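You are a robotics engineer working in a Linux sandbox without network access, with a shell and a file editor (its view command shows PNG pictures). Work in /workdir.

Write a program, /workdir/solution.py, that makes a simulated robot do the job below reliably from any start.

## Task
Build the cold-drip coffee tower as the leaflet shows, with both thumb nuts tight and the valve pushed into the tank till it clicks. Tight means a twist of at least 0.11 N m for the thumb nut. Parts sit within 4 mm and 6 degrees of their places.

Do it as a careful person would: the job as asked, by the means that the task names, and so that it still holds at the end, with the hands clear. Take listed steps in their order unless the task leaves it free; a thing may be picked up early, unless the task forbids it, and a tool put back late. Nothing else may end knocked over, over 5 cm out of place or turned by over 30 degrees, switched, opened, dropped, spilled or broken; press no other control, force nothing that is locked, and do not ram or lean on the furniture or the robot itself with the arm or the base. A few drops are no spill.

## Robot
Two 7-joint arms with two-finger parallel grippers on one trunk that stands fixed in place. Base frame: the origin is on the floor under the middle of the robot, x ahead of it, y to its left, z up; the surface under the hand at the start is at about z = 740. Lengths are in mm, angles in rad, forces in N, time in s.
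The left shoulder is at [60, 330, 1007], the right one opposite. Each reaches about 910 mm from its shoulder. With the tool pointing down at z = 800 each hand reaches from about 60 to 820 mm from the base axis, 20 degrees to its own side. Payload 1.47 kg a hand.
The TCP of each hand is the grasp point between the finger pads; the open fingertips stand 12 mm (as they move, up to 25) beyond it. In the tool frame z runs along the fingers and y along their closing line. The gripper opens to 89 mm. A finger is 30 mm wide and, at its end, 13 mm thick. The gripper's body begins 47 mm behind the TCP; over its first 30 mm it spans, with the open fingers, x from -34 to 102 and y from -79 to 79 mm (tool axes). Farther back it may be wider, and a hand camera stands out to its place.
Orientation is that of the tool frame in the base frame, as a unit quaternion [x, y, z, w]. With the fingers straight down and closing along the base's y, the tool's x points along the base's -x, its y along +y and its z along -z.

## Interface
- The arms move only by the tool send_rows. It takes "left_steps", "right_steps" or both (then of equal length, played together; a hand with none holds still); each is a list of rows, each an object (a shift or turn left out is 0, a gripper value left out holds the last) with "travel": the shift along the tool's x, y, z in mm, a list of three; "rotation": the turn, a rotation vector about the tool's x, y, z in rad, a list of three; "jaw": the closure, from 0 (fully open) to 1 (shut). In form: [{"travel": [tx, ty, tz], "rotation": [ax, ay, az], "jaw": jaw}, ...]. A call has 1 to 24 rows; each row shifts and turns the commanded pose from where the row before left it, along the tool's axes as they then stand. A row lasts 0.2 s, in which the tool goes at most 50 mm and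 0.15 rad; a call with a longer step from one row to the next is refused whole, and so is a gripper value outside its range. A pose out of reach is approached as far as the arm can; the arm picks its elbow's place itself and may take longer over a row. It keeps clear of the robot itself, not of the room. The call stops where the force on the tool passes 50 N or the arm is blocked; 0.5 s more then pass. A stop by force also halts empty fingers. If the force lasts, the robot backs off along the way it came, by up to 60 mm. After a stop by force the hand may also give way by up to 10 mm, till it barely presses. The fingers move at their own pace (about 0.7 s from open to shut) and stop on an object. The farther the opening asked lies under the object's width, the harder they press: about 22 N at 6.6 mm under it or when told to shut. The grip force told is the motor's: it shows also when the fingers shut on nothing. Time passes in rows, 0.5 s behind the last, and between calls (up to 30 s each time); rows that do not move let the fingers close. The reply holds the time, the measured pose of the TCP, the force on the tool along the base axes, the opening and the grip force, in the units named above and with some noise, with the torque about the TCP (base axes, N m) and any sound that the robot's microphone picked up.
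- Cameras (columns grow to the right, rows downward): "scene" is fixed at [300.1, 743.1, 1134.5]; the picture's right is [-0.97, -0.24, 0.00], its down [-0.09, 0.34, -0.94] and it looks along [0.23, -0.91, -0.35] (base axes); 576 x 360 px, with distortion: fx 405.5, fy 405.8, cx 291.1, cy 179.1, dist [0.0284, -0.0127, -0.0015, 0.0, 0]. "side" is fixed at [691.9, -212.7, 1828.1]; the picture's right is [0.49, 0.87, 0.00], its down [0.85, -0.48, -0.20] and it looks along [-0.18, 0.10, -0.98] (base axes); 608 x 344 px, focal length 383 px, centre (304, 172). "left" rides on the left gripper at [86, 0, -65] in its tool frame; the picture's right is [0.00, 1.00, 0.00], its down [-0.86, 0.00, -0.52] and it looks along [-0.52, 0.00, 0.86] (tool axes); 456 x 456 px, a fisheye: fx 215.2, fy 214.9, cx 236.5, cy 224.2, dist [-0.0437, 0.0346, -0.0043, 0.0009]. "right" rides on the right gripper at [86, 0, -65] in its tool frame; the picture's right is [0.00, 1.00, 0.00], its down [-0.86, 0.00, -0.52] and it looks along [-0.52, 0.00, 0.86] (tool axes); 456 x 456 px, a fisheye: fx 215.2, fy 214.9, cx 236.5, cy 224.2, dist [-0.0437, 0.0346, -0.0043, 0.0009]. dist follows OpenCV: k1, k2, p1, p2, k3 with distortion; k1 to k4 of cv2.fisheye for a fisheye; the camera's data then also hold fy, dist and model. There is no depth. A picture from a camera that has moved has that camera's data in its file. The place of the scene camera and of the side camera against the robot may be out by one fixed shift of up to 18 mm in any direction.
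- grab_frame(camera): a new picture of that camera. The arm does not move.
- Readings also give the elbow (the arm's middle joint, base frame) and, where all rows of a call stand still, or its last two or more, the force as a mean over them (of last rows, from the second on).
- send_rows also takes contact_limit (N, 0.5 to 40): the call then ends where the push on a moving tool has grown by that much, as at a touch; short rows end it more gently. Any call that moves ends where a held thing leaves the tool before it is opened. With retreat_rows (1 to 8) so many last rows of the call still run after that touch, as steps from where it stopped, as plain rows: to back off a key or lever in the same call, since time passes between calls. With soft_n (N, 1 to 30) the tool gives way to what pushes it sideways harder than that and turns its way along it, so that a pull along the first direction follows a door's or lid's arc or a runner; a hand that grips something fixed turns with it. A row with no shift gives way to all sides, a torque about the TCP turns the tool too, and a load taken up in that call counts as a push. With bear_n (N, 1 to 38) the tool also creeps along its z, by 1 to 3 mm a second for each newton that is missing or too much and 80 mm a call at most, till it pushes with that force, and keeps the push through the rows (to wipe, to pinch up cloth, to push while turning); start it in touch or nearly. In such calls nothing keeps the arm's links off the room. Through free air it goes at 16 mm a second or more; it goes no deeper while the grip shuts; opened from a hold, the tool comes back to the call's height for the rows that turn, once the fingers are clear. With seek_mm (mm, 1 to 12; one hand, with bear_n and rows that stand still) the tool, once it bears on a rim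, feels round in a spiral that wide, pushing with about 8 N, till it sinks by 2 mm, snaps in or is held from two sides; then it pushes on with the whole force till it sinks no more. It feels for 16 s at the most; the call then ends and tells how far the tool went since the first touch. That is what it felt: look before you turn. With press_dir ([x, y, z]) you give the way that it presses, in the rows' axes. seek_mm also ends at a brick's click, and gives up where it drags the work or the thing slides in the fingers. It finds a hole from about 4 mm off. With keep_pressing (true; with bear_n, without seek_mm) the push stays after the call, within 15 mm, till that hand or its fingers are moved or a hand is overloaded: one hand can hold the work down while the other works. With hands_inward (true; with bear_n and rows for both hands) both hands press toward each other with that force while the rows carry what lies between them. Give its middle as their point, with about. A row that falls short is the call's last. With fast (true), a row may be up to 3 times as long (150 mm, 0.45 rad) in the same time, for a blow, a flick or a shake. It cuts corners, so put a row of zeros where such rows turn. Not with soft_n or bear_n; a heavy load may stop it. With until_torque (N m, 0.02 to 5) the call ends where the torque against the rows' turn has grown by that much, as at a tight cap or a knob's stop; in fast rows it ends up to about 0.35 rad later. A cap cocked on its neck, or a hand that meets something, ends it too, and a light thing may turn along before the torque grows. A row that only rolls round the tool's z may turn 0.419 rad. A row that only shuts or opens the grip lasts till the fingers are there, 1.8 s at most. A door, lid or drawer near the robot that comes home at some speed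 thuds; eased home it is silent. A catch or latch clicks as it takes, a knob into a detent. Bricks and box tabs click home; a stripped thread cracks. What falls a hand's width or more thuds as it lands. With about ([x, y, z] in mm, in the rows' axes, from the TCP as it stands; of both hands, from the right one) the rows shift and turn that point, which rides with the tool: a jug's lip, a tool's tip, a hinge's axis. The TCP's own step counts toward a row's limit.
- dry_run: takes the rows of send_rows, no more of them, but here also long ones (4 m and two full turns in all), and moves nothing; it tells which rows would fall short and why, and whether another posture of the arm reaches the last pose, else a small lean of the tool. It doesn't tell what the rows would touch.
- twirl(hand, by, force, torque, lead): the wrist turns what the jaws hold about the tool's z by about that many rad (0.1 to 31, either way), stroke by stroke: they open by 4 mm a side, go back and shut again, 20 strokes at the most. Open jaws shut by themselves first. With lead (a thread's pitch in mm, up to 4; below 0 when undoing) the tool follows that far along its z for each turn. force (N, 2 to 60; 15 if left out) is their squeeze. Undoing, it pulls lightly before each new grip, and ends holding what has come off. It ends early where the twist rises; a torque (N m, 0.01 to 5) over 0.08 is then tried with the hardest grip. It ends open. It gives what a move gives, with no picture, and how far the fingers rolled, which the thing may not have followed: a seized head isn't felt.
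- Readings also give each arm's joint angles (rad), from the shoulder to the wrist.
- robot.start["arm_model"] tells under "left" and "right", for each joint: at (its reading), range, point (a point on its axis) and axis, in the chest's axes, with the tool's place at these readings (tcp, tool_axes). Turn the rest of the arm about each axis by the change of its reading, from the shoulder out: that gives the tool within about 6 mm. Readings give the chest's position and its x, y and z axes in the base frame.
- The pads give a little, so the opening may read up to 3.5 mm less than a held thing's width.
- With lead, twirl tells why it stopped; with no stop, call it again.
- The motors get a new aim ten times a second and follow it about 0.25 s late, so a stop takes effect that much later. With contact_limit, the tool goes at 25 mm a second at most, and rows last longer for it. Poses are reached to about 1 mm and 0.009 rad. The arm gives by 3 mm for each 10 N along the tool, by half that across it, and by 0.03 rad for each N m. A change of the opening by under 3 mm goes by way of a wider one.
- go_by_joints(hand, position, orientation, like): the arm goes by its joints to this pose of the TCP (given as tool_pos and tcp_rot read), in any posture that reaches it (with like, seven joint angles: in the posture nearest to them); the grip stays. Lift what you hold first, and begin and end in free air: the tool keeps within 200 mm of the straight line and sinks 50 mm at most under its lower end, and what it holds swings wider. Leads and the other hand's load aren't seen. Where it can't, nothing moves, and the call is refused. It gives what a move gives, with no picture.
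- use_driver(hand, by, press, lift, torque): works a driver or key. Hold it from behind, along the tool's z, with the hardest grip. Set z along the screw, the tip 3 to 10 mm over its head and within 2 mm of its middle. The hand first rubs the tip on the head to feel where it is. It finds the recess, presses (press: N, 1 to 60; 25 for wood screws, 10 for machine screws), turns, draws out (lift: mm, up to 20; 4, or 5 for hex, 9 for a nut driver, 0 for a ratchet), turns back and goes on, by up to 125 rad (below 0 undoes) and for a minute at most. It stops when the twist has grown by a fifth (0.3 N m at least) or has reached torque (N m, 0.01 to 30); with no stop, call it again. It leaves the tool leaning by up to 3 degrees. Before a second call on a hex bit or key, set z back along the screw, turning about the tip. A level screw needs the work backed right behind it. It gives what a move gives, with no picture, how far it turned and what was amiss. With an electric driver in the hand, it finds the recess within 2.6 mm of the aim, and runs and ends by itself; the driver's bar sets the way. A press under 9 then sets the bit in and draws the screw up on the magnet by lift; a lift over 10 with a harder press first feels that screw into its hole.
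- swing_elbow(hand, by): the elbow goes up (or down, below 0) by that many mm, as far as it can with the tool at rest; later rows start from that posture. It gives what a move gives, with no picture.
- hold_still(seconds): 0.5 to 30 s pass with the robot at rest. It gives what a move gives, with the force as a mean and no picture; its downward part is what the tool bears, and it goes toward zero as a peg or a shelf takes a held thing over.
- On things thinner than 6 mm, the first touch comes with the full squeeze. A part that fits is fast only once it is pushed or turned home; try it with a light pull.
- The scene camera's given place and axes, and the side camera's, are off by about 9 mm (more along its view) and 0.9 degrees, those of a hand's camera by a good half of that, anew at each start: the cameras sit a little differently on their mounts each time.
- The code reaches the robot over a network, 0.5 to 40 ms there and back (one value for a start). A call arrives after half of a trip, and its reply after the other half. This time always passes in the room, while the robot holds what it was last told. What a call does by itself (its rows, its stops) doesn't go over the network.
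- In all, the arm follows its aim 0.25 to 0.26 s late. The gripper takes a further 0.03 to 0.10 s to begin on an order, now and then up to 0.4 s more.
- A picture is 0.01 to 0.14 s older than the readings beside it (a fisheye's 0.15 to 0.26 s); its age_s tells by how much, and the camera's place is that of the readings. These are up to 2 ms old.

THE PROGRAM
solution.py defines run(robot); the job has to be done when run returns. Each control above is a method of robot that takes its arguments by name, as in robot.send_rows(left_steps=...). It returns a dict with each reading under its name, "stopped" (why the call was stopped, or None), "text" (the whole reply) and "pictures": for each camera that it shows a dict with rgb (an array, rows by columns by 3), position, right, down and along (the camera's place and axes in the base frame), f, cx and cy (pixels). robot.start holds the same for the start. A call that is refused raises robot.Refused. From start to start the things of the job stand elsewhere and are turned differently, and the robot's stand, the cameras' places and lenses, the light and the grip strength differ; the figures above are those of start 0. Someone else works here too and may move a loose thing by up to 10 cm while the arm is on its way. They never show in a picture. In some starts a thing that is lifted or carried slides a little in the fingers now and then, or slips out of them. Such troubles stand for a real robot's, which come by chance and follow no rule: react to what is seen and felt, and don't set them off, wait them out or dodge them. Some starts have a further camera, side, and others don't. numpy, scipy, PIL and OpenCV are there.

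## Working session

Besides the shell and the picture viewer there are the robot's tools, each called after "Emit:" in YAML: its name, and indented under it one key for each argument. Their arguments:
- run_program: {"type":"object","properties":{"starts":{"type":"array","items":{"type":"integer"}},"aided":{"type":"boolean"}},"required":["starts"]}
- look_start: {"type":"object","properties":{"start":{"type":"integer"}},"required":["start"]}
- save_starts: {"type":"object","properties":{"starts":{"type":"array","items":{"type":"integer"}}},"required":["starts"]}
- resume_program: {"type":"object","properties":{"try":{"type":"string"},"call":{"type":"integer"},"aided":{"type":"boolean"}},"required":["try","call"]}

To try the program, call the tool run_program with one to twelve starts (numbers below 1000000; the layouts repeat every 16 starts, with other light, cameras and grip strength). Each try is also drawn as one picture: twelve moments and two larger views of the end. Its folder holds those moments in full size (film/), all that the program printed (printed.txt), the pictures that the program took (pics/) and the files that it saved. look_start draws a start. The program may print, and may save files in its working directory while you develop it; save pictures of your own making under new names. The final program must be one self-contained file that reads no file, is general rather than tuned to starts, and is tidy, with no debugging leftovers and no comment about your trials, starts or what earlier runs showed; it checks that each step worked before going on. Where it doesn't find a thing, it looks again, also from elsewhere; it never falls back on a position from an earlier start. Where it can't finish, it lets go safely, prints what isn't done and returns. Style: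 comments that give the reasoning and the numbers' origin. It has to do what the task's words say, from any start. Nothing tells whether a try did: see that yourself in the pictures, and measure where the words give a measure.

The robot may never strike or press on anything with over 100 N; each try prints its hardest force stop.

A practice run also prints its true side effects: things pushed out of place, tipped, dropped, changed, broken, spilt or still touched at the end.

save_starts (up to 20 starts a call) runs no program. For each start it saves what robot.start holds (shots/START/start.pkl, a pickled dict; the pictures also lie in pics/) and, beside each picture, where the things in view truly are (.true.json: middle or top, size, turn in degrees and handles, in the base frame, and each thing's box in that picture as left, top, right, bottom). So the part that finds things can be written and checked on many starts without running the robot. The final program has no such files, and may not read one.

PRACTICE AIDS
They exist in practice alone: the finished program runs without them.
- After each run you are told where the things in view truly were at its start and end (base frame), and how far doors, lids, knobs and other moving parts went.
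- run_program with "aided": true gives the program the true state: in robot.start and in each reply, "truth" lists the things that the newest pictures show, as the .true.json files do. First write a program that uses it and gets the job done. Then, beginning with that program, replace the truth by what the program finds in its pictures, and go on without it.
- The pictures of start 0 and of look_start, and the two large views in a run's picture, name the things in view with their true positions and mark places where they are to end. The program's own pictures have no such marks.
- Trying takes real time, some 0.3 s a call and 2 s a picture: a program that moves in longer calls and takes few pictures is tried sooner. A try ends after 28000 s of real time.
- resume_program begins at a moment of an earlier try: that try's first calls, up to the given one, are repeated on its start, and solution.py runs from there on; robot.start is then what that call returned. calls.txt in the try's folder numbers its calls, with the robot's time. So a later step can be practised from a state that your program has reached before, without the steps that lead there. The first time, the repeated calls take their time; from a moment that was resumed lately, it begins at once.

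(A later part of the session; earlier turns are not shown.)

```bash
cd /workdir && wc -l src/*.py dev/* 2>/dev/null; cat src/10_geometry.py src/20_parts.py
```

```text
    100 src/10_geometry.py
    230 src/20_parts.py
    199 src/25_sight.py
     65 src/27_fit.py
    192 src/28_find.py
    200 src/30_arm.py
    121 src/40_world.py
    179 src/45_plan.py
    248 src/50_scout.py
    325 src/60_build.py
      0 dev/__pycache__
     56 dev/ba.py
     41 dev/base.py
     30 dev/cam.py
     50 dev/collect.py
     45 dev/data.py
    119 dev/debug.py
      9 dev/ev.sh
     28 dev/kin.py
     32 dev/lab.py
     34 dev/lay.py
      1 dev/lg.sh
      4 dev/mk.sh
      7 dev/t1.py
     11 dev/t10.py
     11 dev/t11.py
     32 dev/t12.py
     19 dev/t13.py
     33 dev/t14.py
     17 dev/t15.py
     13 dev/t16.py
     17 dev/t2.py
     11 dev/t3.py
     28 dev/t4.py
      9 dev/t5.py
      6 dev/t6.py
      8 dev/t7.py
     19 dev/t8.py
     16 dev/t9.py
     12 dev/truth.py
   2577 total
import copy
import functools
import itertools
import math

import cv2
import numpy as np
from scipy.optimize import least_squares
from scipy.sparse.csgraph import dijkstra
from scipy.spatial.transform import Rotation

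UP = np.array([0.0, 0.0, 1.0])
TABLE = 740.0       # the height of the table top, as the robot's description gives it


class Setback(Exception):
    """A step did not work out, but may at another try; the text says what was seen or felt."""


# ------------------------------------------------------------------ geometry
# A pose is a 4 x 4 matrix in mm; most helpers also take stacks of them.

def unit(v):
    v = np.asarray(v, float)
    return v / (np.linalg.norm(v, axis=-1, keepdims=True) + 1e-12)


def pose(position=(0, 0, 0), turn=(0, 0, 0)):
    """The pose with this position and rotation vector."""
    position, turn = np.broadcast_arrays(np.asarray(position, float), np.asarray(turn, float))
    out = np.zeros(position.shape[:-1] + (4, 4))
    out[..., :3, :3] = Rotation.from_rotvec(turn.reshape(-1, 3).copy()).as_matrix().reshape(out[..., :3, :3].shape)
    out[..., :3, 3] = position
    out[..., 3, 3] = 1.0
    return out


def spin(angle):
    """A turn about z."""
    return pose(turn=np.multiply.outer(angle, UP))


def pitch(angle):
    """A turn about y."""
    return pose(turn=np.multiply.outer(angle, [0.0, 1.0, 0.0]))


def inverse(frame):
    return np.linalg.inv(frame)


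def shifted(frame, by):
    """The pose moved by a vector of the base frame."""
    out = np.array(frame)
    out[..., :3, 3] += by
    return out


def carry(frame, points):
    """Points (n x 3) given in a frame, in that frame's parent."""
    return points @ np.swapaxes(frame[..., :3, :3], -1, -2) + frame[..., None, :3, 3]


def turn_between(a, b):
    """The rotation vector, in base axes, that takes orientation a to b."""
    step = b[..., :3, :3] @ np.swapaxes(a[..., :3, :3], -1, -2)
    return Rotation.from_matrix(step.reshape(-1, 3, 3)).as_rotvec().reshape(step.shape[:-1])


def along_axis(position, axis):
    """The pose whose z is the axis, reached from upright by the shortest turn."""
    axis = unit(axis)
    about = np.cross(UP, axis) + [1e-9, 0, 0]
    return pose(position, unit(about) * np.arccos(np.clip(axis[..., 2:], -1, 1)))


def lean_of(frame):
    """The angle of a pose's z from the vertical, in degrees."""
    return math.degrees(math.acos(np.clip(frame[2, 2], -1, 1)))


def heading_of(frame):
    return math.atan2(frame[1, 0], frame[0, 0])


def apart(a, b):
    return float(np.linalg.norm(a[:3, 3] - b[:3, 3]))


def sweep(a, b):
    """About how far the hand's outermost point, 110 mm from the TCP, goes between two poses."""
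    cosine = (np.sum(a[..., :3, :3] * b[..., :3, :3], (-1, -2)) - 1) / 2
    return np.linalg.norm((a - b)[..., :3, 3], axis=-1) + 110 * np.arccos(np.clip(cosine, -1, 1))


def steps_between(a, b, step):
    """Poses on the straight way from a to b, at most step mm and 0.12 rad apart; a is left out."""
    shift, turn = (b - a)[:3, 3], a[:3, :3].T @ turn_between(a, b)
    count = max(1, math.ceil(np.linalg.norm(shift) / step), math.ceil(np.linalg.norm(turn) / 0.12))
    return [shifted(a @ pose(turn=turn * i / count), shift * i / count) for i in range(1, count + 1)]


# ------------------------------------------------------------------ shapes

# What a surface looks like; each is one bit in a picture's colour map. Glass has no colour.
GLASS, BRASS, WOOD, RED, DARK, SLATE, PALE, PAPER = 0, 1, 2, 4, 8, 16, 32, 64


def circle(radius, z, count=None):
    """Points on a level circle, each with its tangent: n x 6."""
    count = count or 8 + 2 * int(radius / 4)
    angles = (np.arange(count) + 0.5) * 2 * math.pi / count
    cos, sin = np.cos(angles), np.sin(angles)
    return np.c_[radius * cos, radius * sin, np.full(count, z), -sin, cos, np.zeros(count)]


class Rod:
    """An upright cylinder, tube (with bore) or cone (with top, its upper radius).

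    shows names those of its edges that stand out in pictures: foot, side, top and bore.
    """

    def __init__(self, radius, low, high, colour, shows="", bore=0.0, top=None, x=0.0, y=0.0):
        top = radius if top is None else top
        self.colour, self.bore, self.core = colour, bore, min(radius, top)
        self.centre = np.array([x, y, (low + high) / 2])
        self.half = np.array([max(radius, top)] * 2 + [(high - low) / 2])
        shift, slope = np.array([x, y, 0.0]), (top - radius) / (high - low)
        rings = {"foot": (radius, low), "top": (top, high), "bore": (bore, high)}
        self.edges = [circle(*rings[name]) + np.r_[shift, 0, 0, 0] for name in rings if name in shows]
        count = 2 + min(4, int((high - low) / 10))
        heights = low + (np.arange(count) + 0.5) / count * (high - low)
        self.sides = [(x, y, z, radius + slope * (z - low), slope, side)
                      for z in heights for side in (-1, 1) if "side" in shows]
        # Spots on the surface, each with its normal; faces under 5 mm wide blur into their neighbours.
        around = circle(1, 0, 10)[:, :3]
        spots = [np.c_[around * (radius + top) / 2 + self.centre, around]] * (high - low > 5)
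        spots += [np.c_[around * (end + bore) / 2 + shift + z * UP, 0 * around + up * UP]
                  for end, z, up in ((top, high, 1), (radius, low, -1)) if end - bore > 3]
        self.spots = np.vstack(spots)
        self.skin = shift + np.vstack([circle(radius + slope * (z - low), z, 12 if top > 8 else 4)[:, :3]
                                       for z in np.linspace(low, high, 2 + int((high - low) / 20))])

    def sideways(self, points):
        return np.hypot(points[..., 0], points[..., 1]) - self.half[0]

    def crossing(self, points, rays, enter, leave):
        """Whether rays meet the wall between two of their parameters."""
        x, y, dx, dy = points[..., 0], points[..., 1], rays[..., 0], rays[..., 1]
        nearest = np.clip(-(x * dx + y * dy) / (dx * dx + dy * dy), enter, leave)
        near, first, last = ((x + t * dx) ** 2 + (y + t * dy) ** 2 for t in (nearest, enter, leave))
        return (near < (self.core - 0.5) ** 2) & (np.maximum(first, last) > (self.bore + 0.5) ** 2)


class Slab:
    """A box; shows names the edges that stand out in pictures: foot and top.

    Where its edges are rounded off, the top ones show lower by bevel.
    """

    def __init__(self, length, width, low, high, colour, shows="", bevel=0.0, x=0.0, y=0.0):
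        self.colour, self.sides = colour, []
        self.centre = np.array([x, y, (low + high) / 2])
        self.half = np.array([length, width, high - low]) / 2
        counts = [2 + int(math.sqrt(size) / 1.6) for size in (length, width)]
        xs, ys = ((np.arange(n) + 0.5) / n * 2 - 1 for n in counts)
        rim = np.array([(u, side, 1, 1, 0, 0) for u in xs for side in (-1, 1)]
                       + [(side, v, 1, 0, 1, 0) for v in ys for side in (-1, 1)])
        self.edges = [rim * [length / 2, width / 2, z, 1, 1, 1] + [x, y, 0, 0, 0, 0]
                      for name, z in (("foot", low), ("top", high - bevel)) if name in shows]
        self.spots = np.array([(*self.centre + self.half * (u, v, 1), *UP) for u in xs for v in ys[[0, -1]]])
        self.skin = self.centre + self.half * np.array(
            [(u, v, w) for u in np.linspace(-1, 1, 9) for v in (-1, 0, 1) for w in (-1, 1)])

    def sideways(self, points):
        x, y = (np.abs(points[..., i]) - self.half[i] for i in (0, 1))
        return np.hypot(np.maximum(x, 0), np.maximum(y, 0)) + np.minimum(np.maximum(x, y), 0)

    def crossing(self, points, rays, enter, leave):
        for axis in (0, 1):
            enter, leave = clip_rays(points[..., axis], rays[..., axis], self.half[axis], enter, leave)
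        return enter < leave


def clip_rays(start, rate, half, enter, leave):
    """Narrows the rays' parameters to a layer; 0.5 mm of skin is spared, so a face doesn't hide itself."""
    middle, reach = -start / rate, float(half - 0.5) / np.abs(rate)
    return np.maximum(enter, middle - reach), np.minimum(leave, middle + reach)


class Kind:
    """A kind of thing, built of solids around its own z, with z = 0 at its foot.

    The first solid, the key, gives the thing away in pictures, where at least the share tinge of it
    shows its colour; waist numbers the solid that is gripped. rests lists the ways in which the thing
    can lie: (degrees from upright, height over the table). marks are further edges on it.
    """

    def __init__(self, name, solids, rests=((0, 0),), marks=(), waist=0, tinge=0.55, round_=True):
        self.name, self.solids, self.rests, self.tinge, self.round = name, solids, rests, tinge, round_
        self.edges = np.vstack([edge for solid in solids for edge in solid.edges] + list(marks))
        self.sides = np.array([side for solid in solids for side in solid.sides]).reshape(-1, 6)
        self.skin = np.vstack([solid.skin for solid in solids])
        self.middle = (self.skin.min(0) + self.skin.max(0)) / 2
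        self.size = np.linalg.norm(self.skin - self.middle, axis=1).max()
        self.key, self.waist = solids[0], solids[waist]
        self.width = 2 * self.waist.half[1]

    def distance(self, points):
        """Signed distance of points, given in the thing's frame, from it."""
        best = np.inf
        for solid in self.solids:
            local = points - solid.centre
            side, end = solid.sideways(local), np.abs(local[..., 2]) - solid.half[2]
            outside = np.hypot(np.maximum(side, 0), np.maximum(end, 0))
            best = np.minimum(best, outside + np.minimum(np.maximum(side, end), 0))
        return best

    def hides(self, points, eye):
        """Whether the thing stands between points and an eye, all given in its frame."""
        points = points.astype(np.float32)
        rays, hidden = (eye + 1e-3 - points).astype(np.float32), np.zeros(points.shape[:-1], bool)
        for solid in self.solids:
            if solid.colour != GLASS:
                local = points - solid.centre.astype(np.float32)
                enter, leave = clip_rays(local[..., 2], rays[..., 2], solid.half[2], 0.0, 1.0)
                hidden |= (enter < leave) & solid.crossing(local, rays, enter, leave)
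        return hidden

    def outline(self, eyes):
        """Edge points and their tangents (n x k x 6) as eyes (n x 1 x 3) in the thing's frame see them."""
        x, y, z, radius, slope, side = self.sides.T
        dx, dy = eyes[..., 0] - x, eyes[..., 1] - y
        # A cone's side turns out of sight where its normal is square to the line of sight.
        cosine = (radius + slope * (eyes[..., 2] - z)) / np.hypot(dx, dy)
        angle = np.arctan2(dy, dx) + side * np.arccos(np.clip(cosine, -1, 1))
        cos, sin = np.cos(angle), np.sin(angle)
        sides = np.stack([x + radius * cos, y + radius * sin, z + 0 * cos, slope * cos, slope * sin, 1 + 0 * cos], -1)
        fixed = np.broadcast_to(self.edges, (len(eyes),) + self.edges.shape)
        return np.hstack([fixed, sides]), np.hstack([np.ones(fixed.shape[:2], bool), np.abs(cosine) < 0.9])

    def balls(self, frame):
        return np.c_[carry(frame, self.skin), np.zeros(len(self.skin))]


class Thing:
    """A thing of some kind, at the pose where it was last seen."""

    def __init__(self, kind, frame):
        self.kind, self.pose = kind, frame

    @property
    def middle(self):
        return self.pose[:3, :3] @ self.kind.middle + self.pose[:3, 3]


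# ------------------------------------------------------------------ the things
# All sizes are in mm, measured on the parts in close pictures.

POSTS = (-66.0, 66.0)       # the stand's two rods, along its x


def leaning(*angles):
    return [(angle, 0) for angle in angles]


def shelf(name, colour, hole):
    holes = [circle(20.5, 11)] + [circle(hole, 11) + [x, 0, 0, 0, 0, 0] for x in POSTS]
    return Kind(name, [Slab(168, 58, 0, 11, colour, "top foot")], rests=((0, 20), (0, 8), (0, 0)), marks=holes, round_=False)


def board(name, fittings):
    return Kind(name, [Slab(320, 240, 0, 8, SLATE, "top", bevel=1.3)] + fittings, round_=False)


STAND = Kind("stand", [Slab(174.2, 109.2, 0, 22, WOOD, "top foot", bevel=0.8),
                       Rod(34, 22, 28, BRASS, "top bore", bore=30)]
             + [Rod(radius, low, high, BRASS, "side", x=x) for x in POSTS
                for radius, low, high in ((7.25, 22, 135), (4.75, 135, 225), (2.5, 225, 248))],
             round_=False)
OAK_SHELF, BLACK_SHELF = shelf("oak shelf", WOOD, 5.75), shelf("black shelf", DARK, 3.75)
CARAFE = Kind("carafe", [Rod(28.3, 59, 69, WOOD, "top foot", bore=28), Rod(28, 0, 75, GLASS, "top foot side")],
              rests=leaning(0, 90), waist=1)
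CHAMBER = Kind("grounds chamber", [Rod(26, 36, 40, BRASS, "top foot bore", bore=19.5), Rod(3.3, 0, 9, GLASS),
                                   Rod(3.3, 9, 18, GLASS, top=19.5), Rod(19.5, 18, 70, GLASS, "top side")],
               rests=leaning(0, 72, 102), waist=3)
FILTER = Kind("filter disc", [Rod(16, 0, 4, PALE, "top"), Rod(2.5, 4, 25, PALE, "side"),
                              Rod(5.8, 25, 38, PALE, "top side")], rests=leaning(0, 106), waist=2)
SPREADER = Kind("drip spreader", [Rod(21, 7, 17, PALE, "top foot side"), Rod(16, 0, 7, PALE, "foot")],
                marks=[circle(16, 17)], rests=leaning(0, 180))
NUT = Kind("thumb nut", [Rod(12.5, 0, 15, BRASS, "top foot side"), Rod(12.5, 15, 18, BRASS, "top", top=9.5)],
           marks=[circle(2.8, 0)], rests=leaning(0, 90))
TANK = Kind("water tank", [Rod(11, 0, 7, BRASS, "top", bore=4), Rod(11, 7, 15, GLASS, top=19.5),
                           Rod(19.5, 15, 27, GLASS, "side"), Rod(29, 27, 97, GLASS, "top foot side")],
            rests=leaning(0, 51, 90), waist=3, tinge=0.15)
VALVE = Kind("drip valve", [Rod(5.8, 100, 123, RED, "top side"), Rod(2.9, 14, 100, BRASS, "side"),
                            Rod(4, 0, 14, DARK, "side")], rests=leaning(0, 89))
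LID = Kind("tank lid", [Rod(29, 7, 17, DARK, "top foot side bore", bore=6.75), Rod(25, 0, 7, DARK, "foot")],
           rests=leaning(0, 180))
SHELF_BOARD = board("shelf board", [Slab(50, 10, 8, 20, SLATE, x=x, y=y) for x in (15, 110) for y in (-42, 42)])
GLASS_BOARD = board("glassware board", [Rod(8.5, 8, 44, SLATE, "top side", x=60, y=-60),
                                        Rod(25, 8, 36, SLATE, "top bore", bore=20, x=110, y=48),
                                        Rod(25, 8, 44, SLATE, "top bore", bore=20, x=2, y=63)])
# The leaflet's frame lies in the sheet, at its lower edge; the dark picture "from above" gives it away.
LEAFLET = Kind("leaflet", [Slab(107.5, 68, -2, 1, DARK | WOOD, "top", x=120.5, y=49),
                           Slab(420, 306, -6, 0, PAPER, "top", y=153)], rests=((60, -3),), round_=False)
TRAY = Kind("scrap tray", [Slab(170, 140, 0, 30, RED, "top")], round_=False)
# The top of a rod's middle length as something to grip; it is made wider, to tell it from the stand as an obstacle.
HANDLE = Kind("rod", [Rod(9, 0, 30, BRASS, "top")])
PLATFORMS = SHELF_BOARD, GLASS_BOARD, STAND
STEADY = OAK_SHELF, BLACK_SHELF, CARAFE, FILTER, SPREADER, NUT, LID       # these stand safely on their own feet


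class Step:
    """A part, the part that takes it in, and where: x along the stand, heights of its foot over the table.

    At entry the foot first meets the tower and at seat it ends; at release, if given, the fingers let go.
    """

    def __init__(self, kind, host, entry, seat, release=None, x=0.0):
        self.kind, self.host, self.entry, self.seat, self.x = kind, host, entry, seat, x
        self.release = seat if release is None else release


# The leaflet's steps 2 to 11; step 1 is the stand itself. The fingers don't fit into the chamber, so the
# filter drops the last of its way. A nut is let go where its thread begins.
STEPS = (Step(CARAFE, STAND, 29, 22), Step(OAK_SHELF, STAND, 248, 135), Step(CHAMBER, OAK_SHELF, 146, 110),
         Step(FILTER, CHAMBER, 180, 131, release=155), Step(SPREADER, CHAMBER, 180, 173),
         Step(BLACK_SHELF, STAND, 248, 225), *(Step(NUT, STAND, 248, 236, release=241.7, x=x) for x in POSTS),
         Step(TANK, BLACK_SHELF, 236, 209), Step(VALVE, TANK, 240, 217), Step(LID, TANK, 340, 299))
```

```bash
cd /workdir && cat src/25_sight.py src/27_fit.py
```

```text
# ------------------------------------------------------------------ pictures

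class Camera:
    """A hand camera: its lens, how it really sits on its mount, and its colour cast."""

    def __init__(self, picture):
        self.focal = np.array([picture["f"], picture["fy"]], np.float32)
        self.centre = np.array([picture["cx"], picture["cy"]], np.float32)
        self.bend = [float(k) for k in picture["dist"][::-1]] + [1.0]
        self.mount = np.eye(4)      # from the given pose to the true one
        self.white = None           # the table's colour as this camera shows it

    def pixels(self, points):
        """Where points given in the camera's frame show: the fisheye model of cv2."""
        points = points.astype(np.float32)
        across = np.hypot(points[..., 0], points[..., 1]) + 1e-6
        angle = np.minimum(np.arctan2(across, points[..., 2]), 1.5)
        scale = 0.0
        for k in self.bend:
            scale = scale * angle * angle + k
        return points[..., :2] * (scale * angle / across)[..., None] * self.focal + self.centre

    def rays(self, pixels):
        flat = (pixels - self.centre) / self.focal
        angle = bent = np.linalg.norm(flat, axis=1)
        for _ in range(8):
            angle = bent / np.polyval(self.bend, angle ** 2)
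        return np.c_[unit(flat) * np.sin(angle)[:, None], np.cos(angle)]

    def calibrate(self, views):
        """Finds the mount's error from features that several views share, and the colour cast.

        The rays to one feature from two places must lie in one plane with those places.
        """
        sift, matcher, found = cv2.SIFT_create(contrastThreshold=0.015), cv2.BFMatcher(), []
        for view in views:
            grey = cv2.resize(cv2.cvtColor(view.rgb, cv2.COLOR_RGB2GRAY), None, fx=1.5, fy=1.5)
            free = cv2.erode(view.free.astype(np.uint8), np.ones((7, 7)))
            keys, looks = sift.detectAndCompute(grey, cv2.resize(free, grey.shape[::-1]))
            # SIFT counts from a corner a quarter of a pixel off; resizing counts from the picture's edge.
            found.append((self.rays((np.array([key.pt for key in keys]) + 0.25) / 1.5 - 0.5), looks))
        pairs = np.array([(i, j, *found[i][0][best.queryIdx], *found[j][0][best.trainIdx])
                          for i in range(len(views)) for j in range(i) if apart(views[i].given, views[j].given) > 30
                          for best, second in matcher.knnMatch(found[i][1], found[j][1], k=2)
                          if best.distance < 0.7 * second.distance])
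        first, second = pairs[:, :2].astype(int).T
        given = np.array([view.given for view in views])

        def misses(error):
            poses = given @ pose(error[:3], error[3:] / 200)
            a = np.einsum("nij,nj->ni", poses[first, :3, :3], pairs[:, 2:5])
            b = np.einsum("nij,nj->ni", poses[second, :3, :3], pairs[:, 5:])
            base = poses[first, :3, 3] - poses[second, :3, 3]
            spread = np.linalg.norm(np.hstack([np.cross(a, base), np.cross(b, base)]), axis=1)
            return np.append(self.focal[0] * np.sum(np.cross(a, b) * base, 1) / spread, error / 30)

        error = np.zeros(6)
        for tolerance in (3, 1, 0.3):
            error = least_squares(misses, error, loss="cauchy", f_scale=tolerance).x
        self.mount = pose(error[:3], error[3:] / 200)
        # The lit table top is the brightest large surface under the hands.
        table = np.mgrid[420:760:10, -600:500:10, TABLE:TABLE + 1].reshape(3, -1).T
        colours = np.vstack([view.rgb[rows[free], columns[free]] for view in views
                             for rows, columns, free in [view.cells(table)]]).astype(float)
        self.white = np.median(colours[colours.sum(1) > np.percentile(colours.sum(1), 70)], axis=0)


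class View:
    """One picture from a hand camera."""

    def __init__(self, camera, picture, tool, gap):
        self.camera, self.rgb = camera, picture["rgb"]
        axes = Rotation.from_matrix(np.array([picture["right"], picture["down"], picture["along"]]).T)
        self.given = pose(picture["position"], axes.as_rotvec())
        self.tool, self.gap = tool, gap
        self.mask_hand()
        self.colours = self.grain = None

    @property
    def pose(self):
        return self.given @ self.camera.mount

    def pixels(self, points):
        frame = self.pose
        return self.camera.pixels((points - frame[:3, 3]) @ frame[:3, :3])

    def blot(self, mask, points):
        """Clears a mask over a convex body, and a pixel beyond."""
        hull = cv2.convexHull(self.pixels(points).round().astype(np.int32))
        cv2.polylines(cv2.fillConvexPoly(mask, hull, 0), [hull], True, 0, 2)

    def mask_hand(self, load=None):
        """Marks as free what is neither beyond the lens's rim nor behind the hand or its load (tool frame)."""
        free = np.zeros(self.rgb.shape[:2], np.uint8)
        cv2.circle(free, tuple(int(c) for c in self.camera.centre), int(1.055 * self.camera.focal[0]), 1, -1)
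        bodies = [carry(load.pose, solid.skin) for solid in load.kind.solids] if load else []
        for corners in hand_outline(self.gap) + bodies:
            self.blot(free, carry(self.tool, corners))
        free[[0, 1, -2, -1]] = free[:, [0, 1, -2, -1]] = 0
        self.free = free > 0

    def from_hand(self):
        """The same view in the tool's frame, in which a load stands still."""
        view = copy.copy(self)
        view.given, view.tool = inverse(self.tool) @ self.given, np.eye(4)
        view.mask_hand()
        return view

    def develop(self, load=None):
        """Works out the maps of colours and of edge directions, once the camera is calibrated."""
        self.mask_hand(load)
        picture = cv2.GaussianBlur(self.rgb.astype(np.float32), None, 0.7) / self.camera.white.astype(np.float32)
        # Edges are kept as doubled angles, so that their sign is of no account; from 2.5 % a pixel on they count alike.
        dx, dy = (cv2.Sobel(np.log(picture + 0.08), -1, *order, scale=1 / 8) for order in ((1, 0), (0, 1)))
        xx, yy, xy = (cv2.GaussianBlur(product.mean(2), None, 0.6) for product in (dx * dx, dy * dy, dx * dy))
        norm = cv2.dilate(xx + yy, np.ones((5, 5))) + 0.02 ** 2
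        self.grain = (127 * np.dstack([yy - xx, -2 * xy]) / norm[..., None]).astype(np.int8)
        red, green, blue = np.moveaxis(picture + 1e-3, 2, 0)
        # In units of the table's colour the hue is about 0.3 for brass, 0.57 for wood and 0.95 for red.
        warmth, hue = 1 - blue / red, (red - green) / np.maximum(red - blue, 1e-3)
        plain, busy = (red > 0.42) & (np.abs(warmth) < 0.1), cv2.blur(xx + yy, (3, 3)) > 0.03 ** 2
        self.colours = (BRASS * ((warmth > 0.15) & (hue < 0.46)) + RED * ((warmth > 0.3) & (hue > 0.76))
                        + WOOD * ((warmth > 0.22) & (np.abs(hue - 0.61) < 0.15))
                        + DARK * ((red < 0.43) & (warmth < 0.15)) + SLATE * ((red > 0.33) & (warmth < -0.08))
                        + PAPER * plain + PALE * (busy & (red > 0.35) & (warmth < 0.1))).astype(np.uint8)

    def cells(self, points):
        """The rows and columns at which points show, and whether the picture is free there."""
        columns, rows = np.moveaxis(np.clip(self.pixels(points) + 0.5, 0, len(self.rgb) - 1).astype(np.intp), -1, 0)
        return rows, columns, self.free[rows, columns]

    def unexplained(self, things):
        """The free part of the picture, less what some things fill; a board's top is left, for what lies on it."""
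        open_ = self.free.astype(np.uint8)
        for thing in things:
            for solid in thing.kind.solids:
                if solid.colour == SLATE and solid is thing.kind.key:
                    corners = solid.centre + solid.half * [[-1, -1, 1], [1, -1, 1], [1, 1, 1], [-1, 1, 1]]
                    rim = np.linspace(corners, np.roll(corners, -1, 0), 8).swapaxes(0, 1).reshape(-1, 3)
                    cv2.polylines(open_, [self.pixels(carry(thing.pose, rim)).round().astype(np.int32)], True, 0, 7)
                elif solid.colour != GLASS and thing.kind is not SHELF_BOARD:
                    self.blot(open_, carry(thing.pose, solid.skin))
        return open_

    def unhidden(self, points, things):
        """Which of some points (n x 3) none of the things hides."""
        eye, clear = self.pose[:3, 3], np.ones(len(points), bool)
        for thing in in_the_way(things, eye, points):
            back = inverse(thing.pose)
            clear &= ~thing.kind.hides(carry(back, points), carry(back, eye[None]))
        return clear

    def edges_of(self, kind, frame, others, reach):
        """Looks for a thing's edges within reach mm of where they should show.

        Returns for each point that should show: the point, the direction in which it was sought,
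        how far along that the edge lies (99 for none), and the pixels that a millimetre makes there.
        """
        eye = self.pose[:3, 3]
        local_eye = carry(inverse(frame), eye[None])
        outline, shown = (part[0] for part in kind.outline(local_eye[None]))
        points, tangents = carry(frame, outline[:, :3]), outline[:, 3:] @ frame[:3, :3].T
        shown = shown & ~kind.hides(outline[:, :3], local_eye) & self.unhidden(points, others)
        points, tangents = points[shown], unit(tangents[shown])
        normals = unit(np.cross(points - eye, tangents))
        scale = self.camera.focal[0] / np.linalg.norm(points - eye, axis=1)
        steps = np.maximum(reach, 1.6 / scale)[:, None] * np.linspace(-1.25, 1.25, 21)
        # Three profiles side by side, a pixel apart, are averaged against the grain.
        aside = tangents[:, None] / scale[:, None, None] * np.array([-1, 0, 1])[:, None, None, None]
        samples = points[:, None] + steps[..., None] * normals[:, None] + aside
        free = self.cells(samples[1, :, 4:17:6])[2].all(1)
        if not free.any():
            return points[free], normals[free], scale[free], scale[free]
        pixels = self.pixels(samples[:, free]).astype(np.float32)
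        picture = self.rgb.astype(np.float32)
        profile = sum(cv2.remap(picture, row, None, cv2.INTER_CUBIC) for row in pixels) / 3
        points, normals, scale, steps = points[free], normals[free], scale[free], steps[free]
        stride = steps[:, 1] - steps[:, 0]
        slope = np.linalg.norm(profile[:, 2:] - profile[:, :-2], axis=2) / (2 * stride * scale)[:, None]
        slope /= profile.mean((1, 2))[:, None] + 10
        before, here, after = slope[:, :-2], slope[:, 1:-1], slope[:, 2:]
        # A faint edge close by beats a strong one farther off; under 2 % a pixel is grain or shadow.
        merit = np.sqrt(here) * ((here >= before) & (here > after) & (here > 0.02))
        merit *= np.exp(-1.2 * np.linspace(-1, 1, 17) ** 2)
        each, best = np.arange(len(merit)), merit.argmax(1)
        fine = ((after - before) / (2 * (2 * here - before - after) + 1e-9))[each, best]
        return points, normals, np.where(merit[each, best] > 0, steps[each, best + 2] + fine * stride, 99.0), scale


def in_the_way(things, eye, points):
    """Those things that come near the lines of sight from an eye to some points."""
    if not len(points):
        return []
    middle = points.mean(0)
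    spread, way = np.linalg.norm(points - middle, axis=1).max(), middle - eye
    return [thing for thing in things for away in [thing.middle - eye]
            if np.linalg.norm(away - np.clip(away @ way / (way @ way), 0, 1) * way) < thing.kind.size + spread]


# ------------------------------------------------------------------ fitting shapes to edges

def edge_equations(thing, pivot, view, others, reach):
    """One equation for each edge found, in pixels: the rates of a small move of the thing
    (shift and turn about a pivot, base axes), those of the camera on its mount, and the miss.
    """
    others = [other for other in others if other is not thing]
    points, normals, misses, scale = view.edges_of(thing.kind, thing.pose, others, reach)
    camera = view.pose
    own = np.hstack([normals, np.cross(points - pivot, normals)])
    mount = -np.hstack([normals @ camera[:3, :3], np.cross(points - camera[:3, 3], normals) @ camera[:3, :3]])
    return np.c_[own, mount, misses] * scale[:, None]


def robust_step(rates, misses, stiffness, pull, tolerance):
    """Least squares that shrugs off misses of more than about tolerance, with a prior."""
    step = np.zeros(rates.shape[1])
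    for widen in (2.5, 1.5, 1, 1):
        weighted = rates.T / (1 + ((misses - rates @ step) / (widen * tolerance)) ** 2) ** 2
        step = np.linalg.solve(weighted @ rates + stiffness, weighted @ misses + stiffness @ pull)
    return step


def nudge(things, step):
    """Shifts some things together, and turns them about the first one's middle."""
    move = pose(things[0].middle + step[:3], step[3:]) @ pose(-things[0].middle)
    for thing in things:
        thing.pose = move @ thing.pose


def fit(things, views, others, doubt, reaches=(3, 2, 1.2, 1.2)):
    """Draws some things, as one body, onto their edges in some views.

    doubt tells how far they may be off, in mm along and in rad about the axes.
    """
    stiffness, moved = np.diag(1 / np.square(doubt)), np.zeros(6)
    for reach in reaches:
        rows = np.vstack([edge_equations(thing, things[0].middle, view, others, reach)
                          for thing in things for view in views])
        step = robust_step(rows[:, :6], rows[:, 12], stiffness, -moved, 0.6 * reach)
        nudge(things, step)
        moved += step


def refine_mount(camera, views, things, others):
    """Refines a camera's mount on things of known size that stand flat at a known height.

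    Shared features alone leave the scale and the height some millimetres in doubt.
    """
    views = [view for view in views if view.camera is camera]
    count, moved = len(things), np.zeros(6)
    for reach in (4, 3, 2, 1.2, 1.2):
        rates, misses = [], []
        for i, thing in enumerate(things):
            rows = np.vstack([edge_equations(thing, thing.middle, view, others, reach) for view in views])
            rates.append(np.hstack([rows[:, 6:12], np.kron(np.eye(count)[i], rows[:, [0, 1, 5]])]))
            misses.append(rows[:, 12])
        stiffness = np.diag(1 / np.square([3, 3, 3, 0.002, 0.002, 0.002] + [5, 5, 0.1] * count))
        step = robust_step(np.vstack(rates), np.hstack(misses), stiffness, np.r_[-moved, np.zeros(3 * count)], 0.4 * reach)
        camera.mount = camera.mount @ pose(step[:3], step[3:6])
        moved += step[:6]
        for thing, (x, y, turn) in zip(things, step[6:].reshape(-1, 3)):
            nudge([thing], np.array([x, y, 0, 0, 0, turn]))
```

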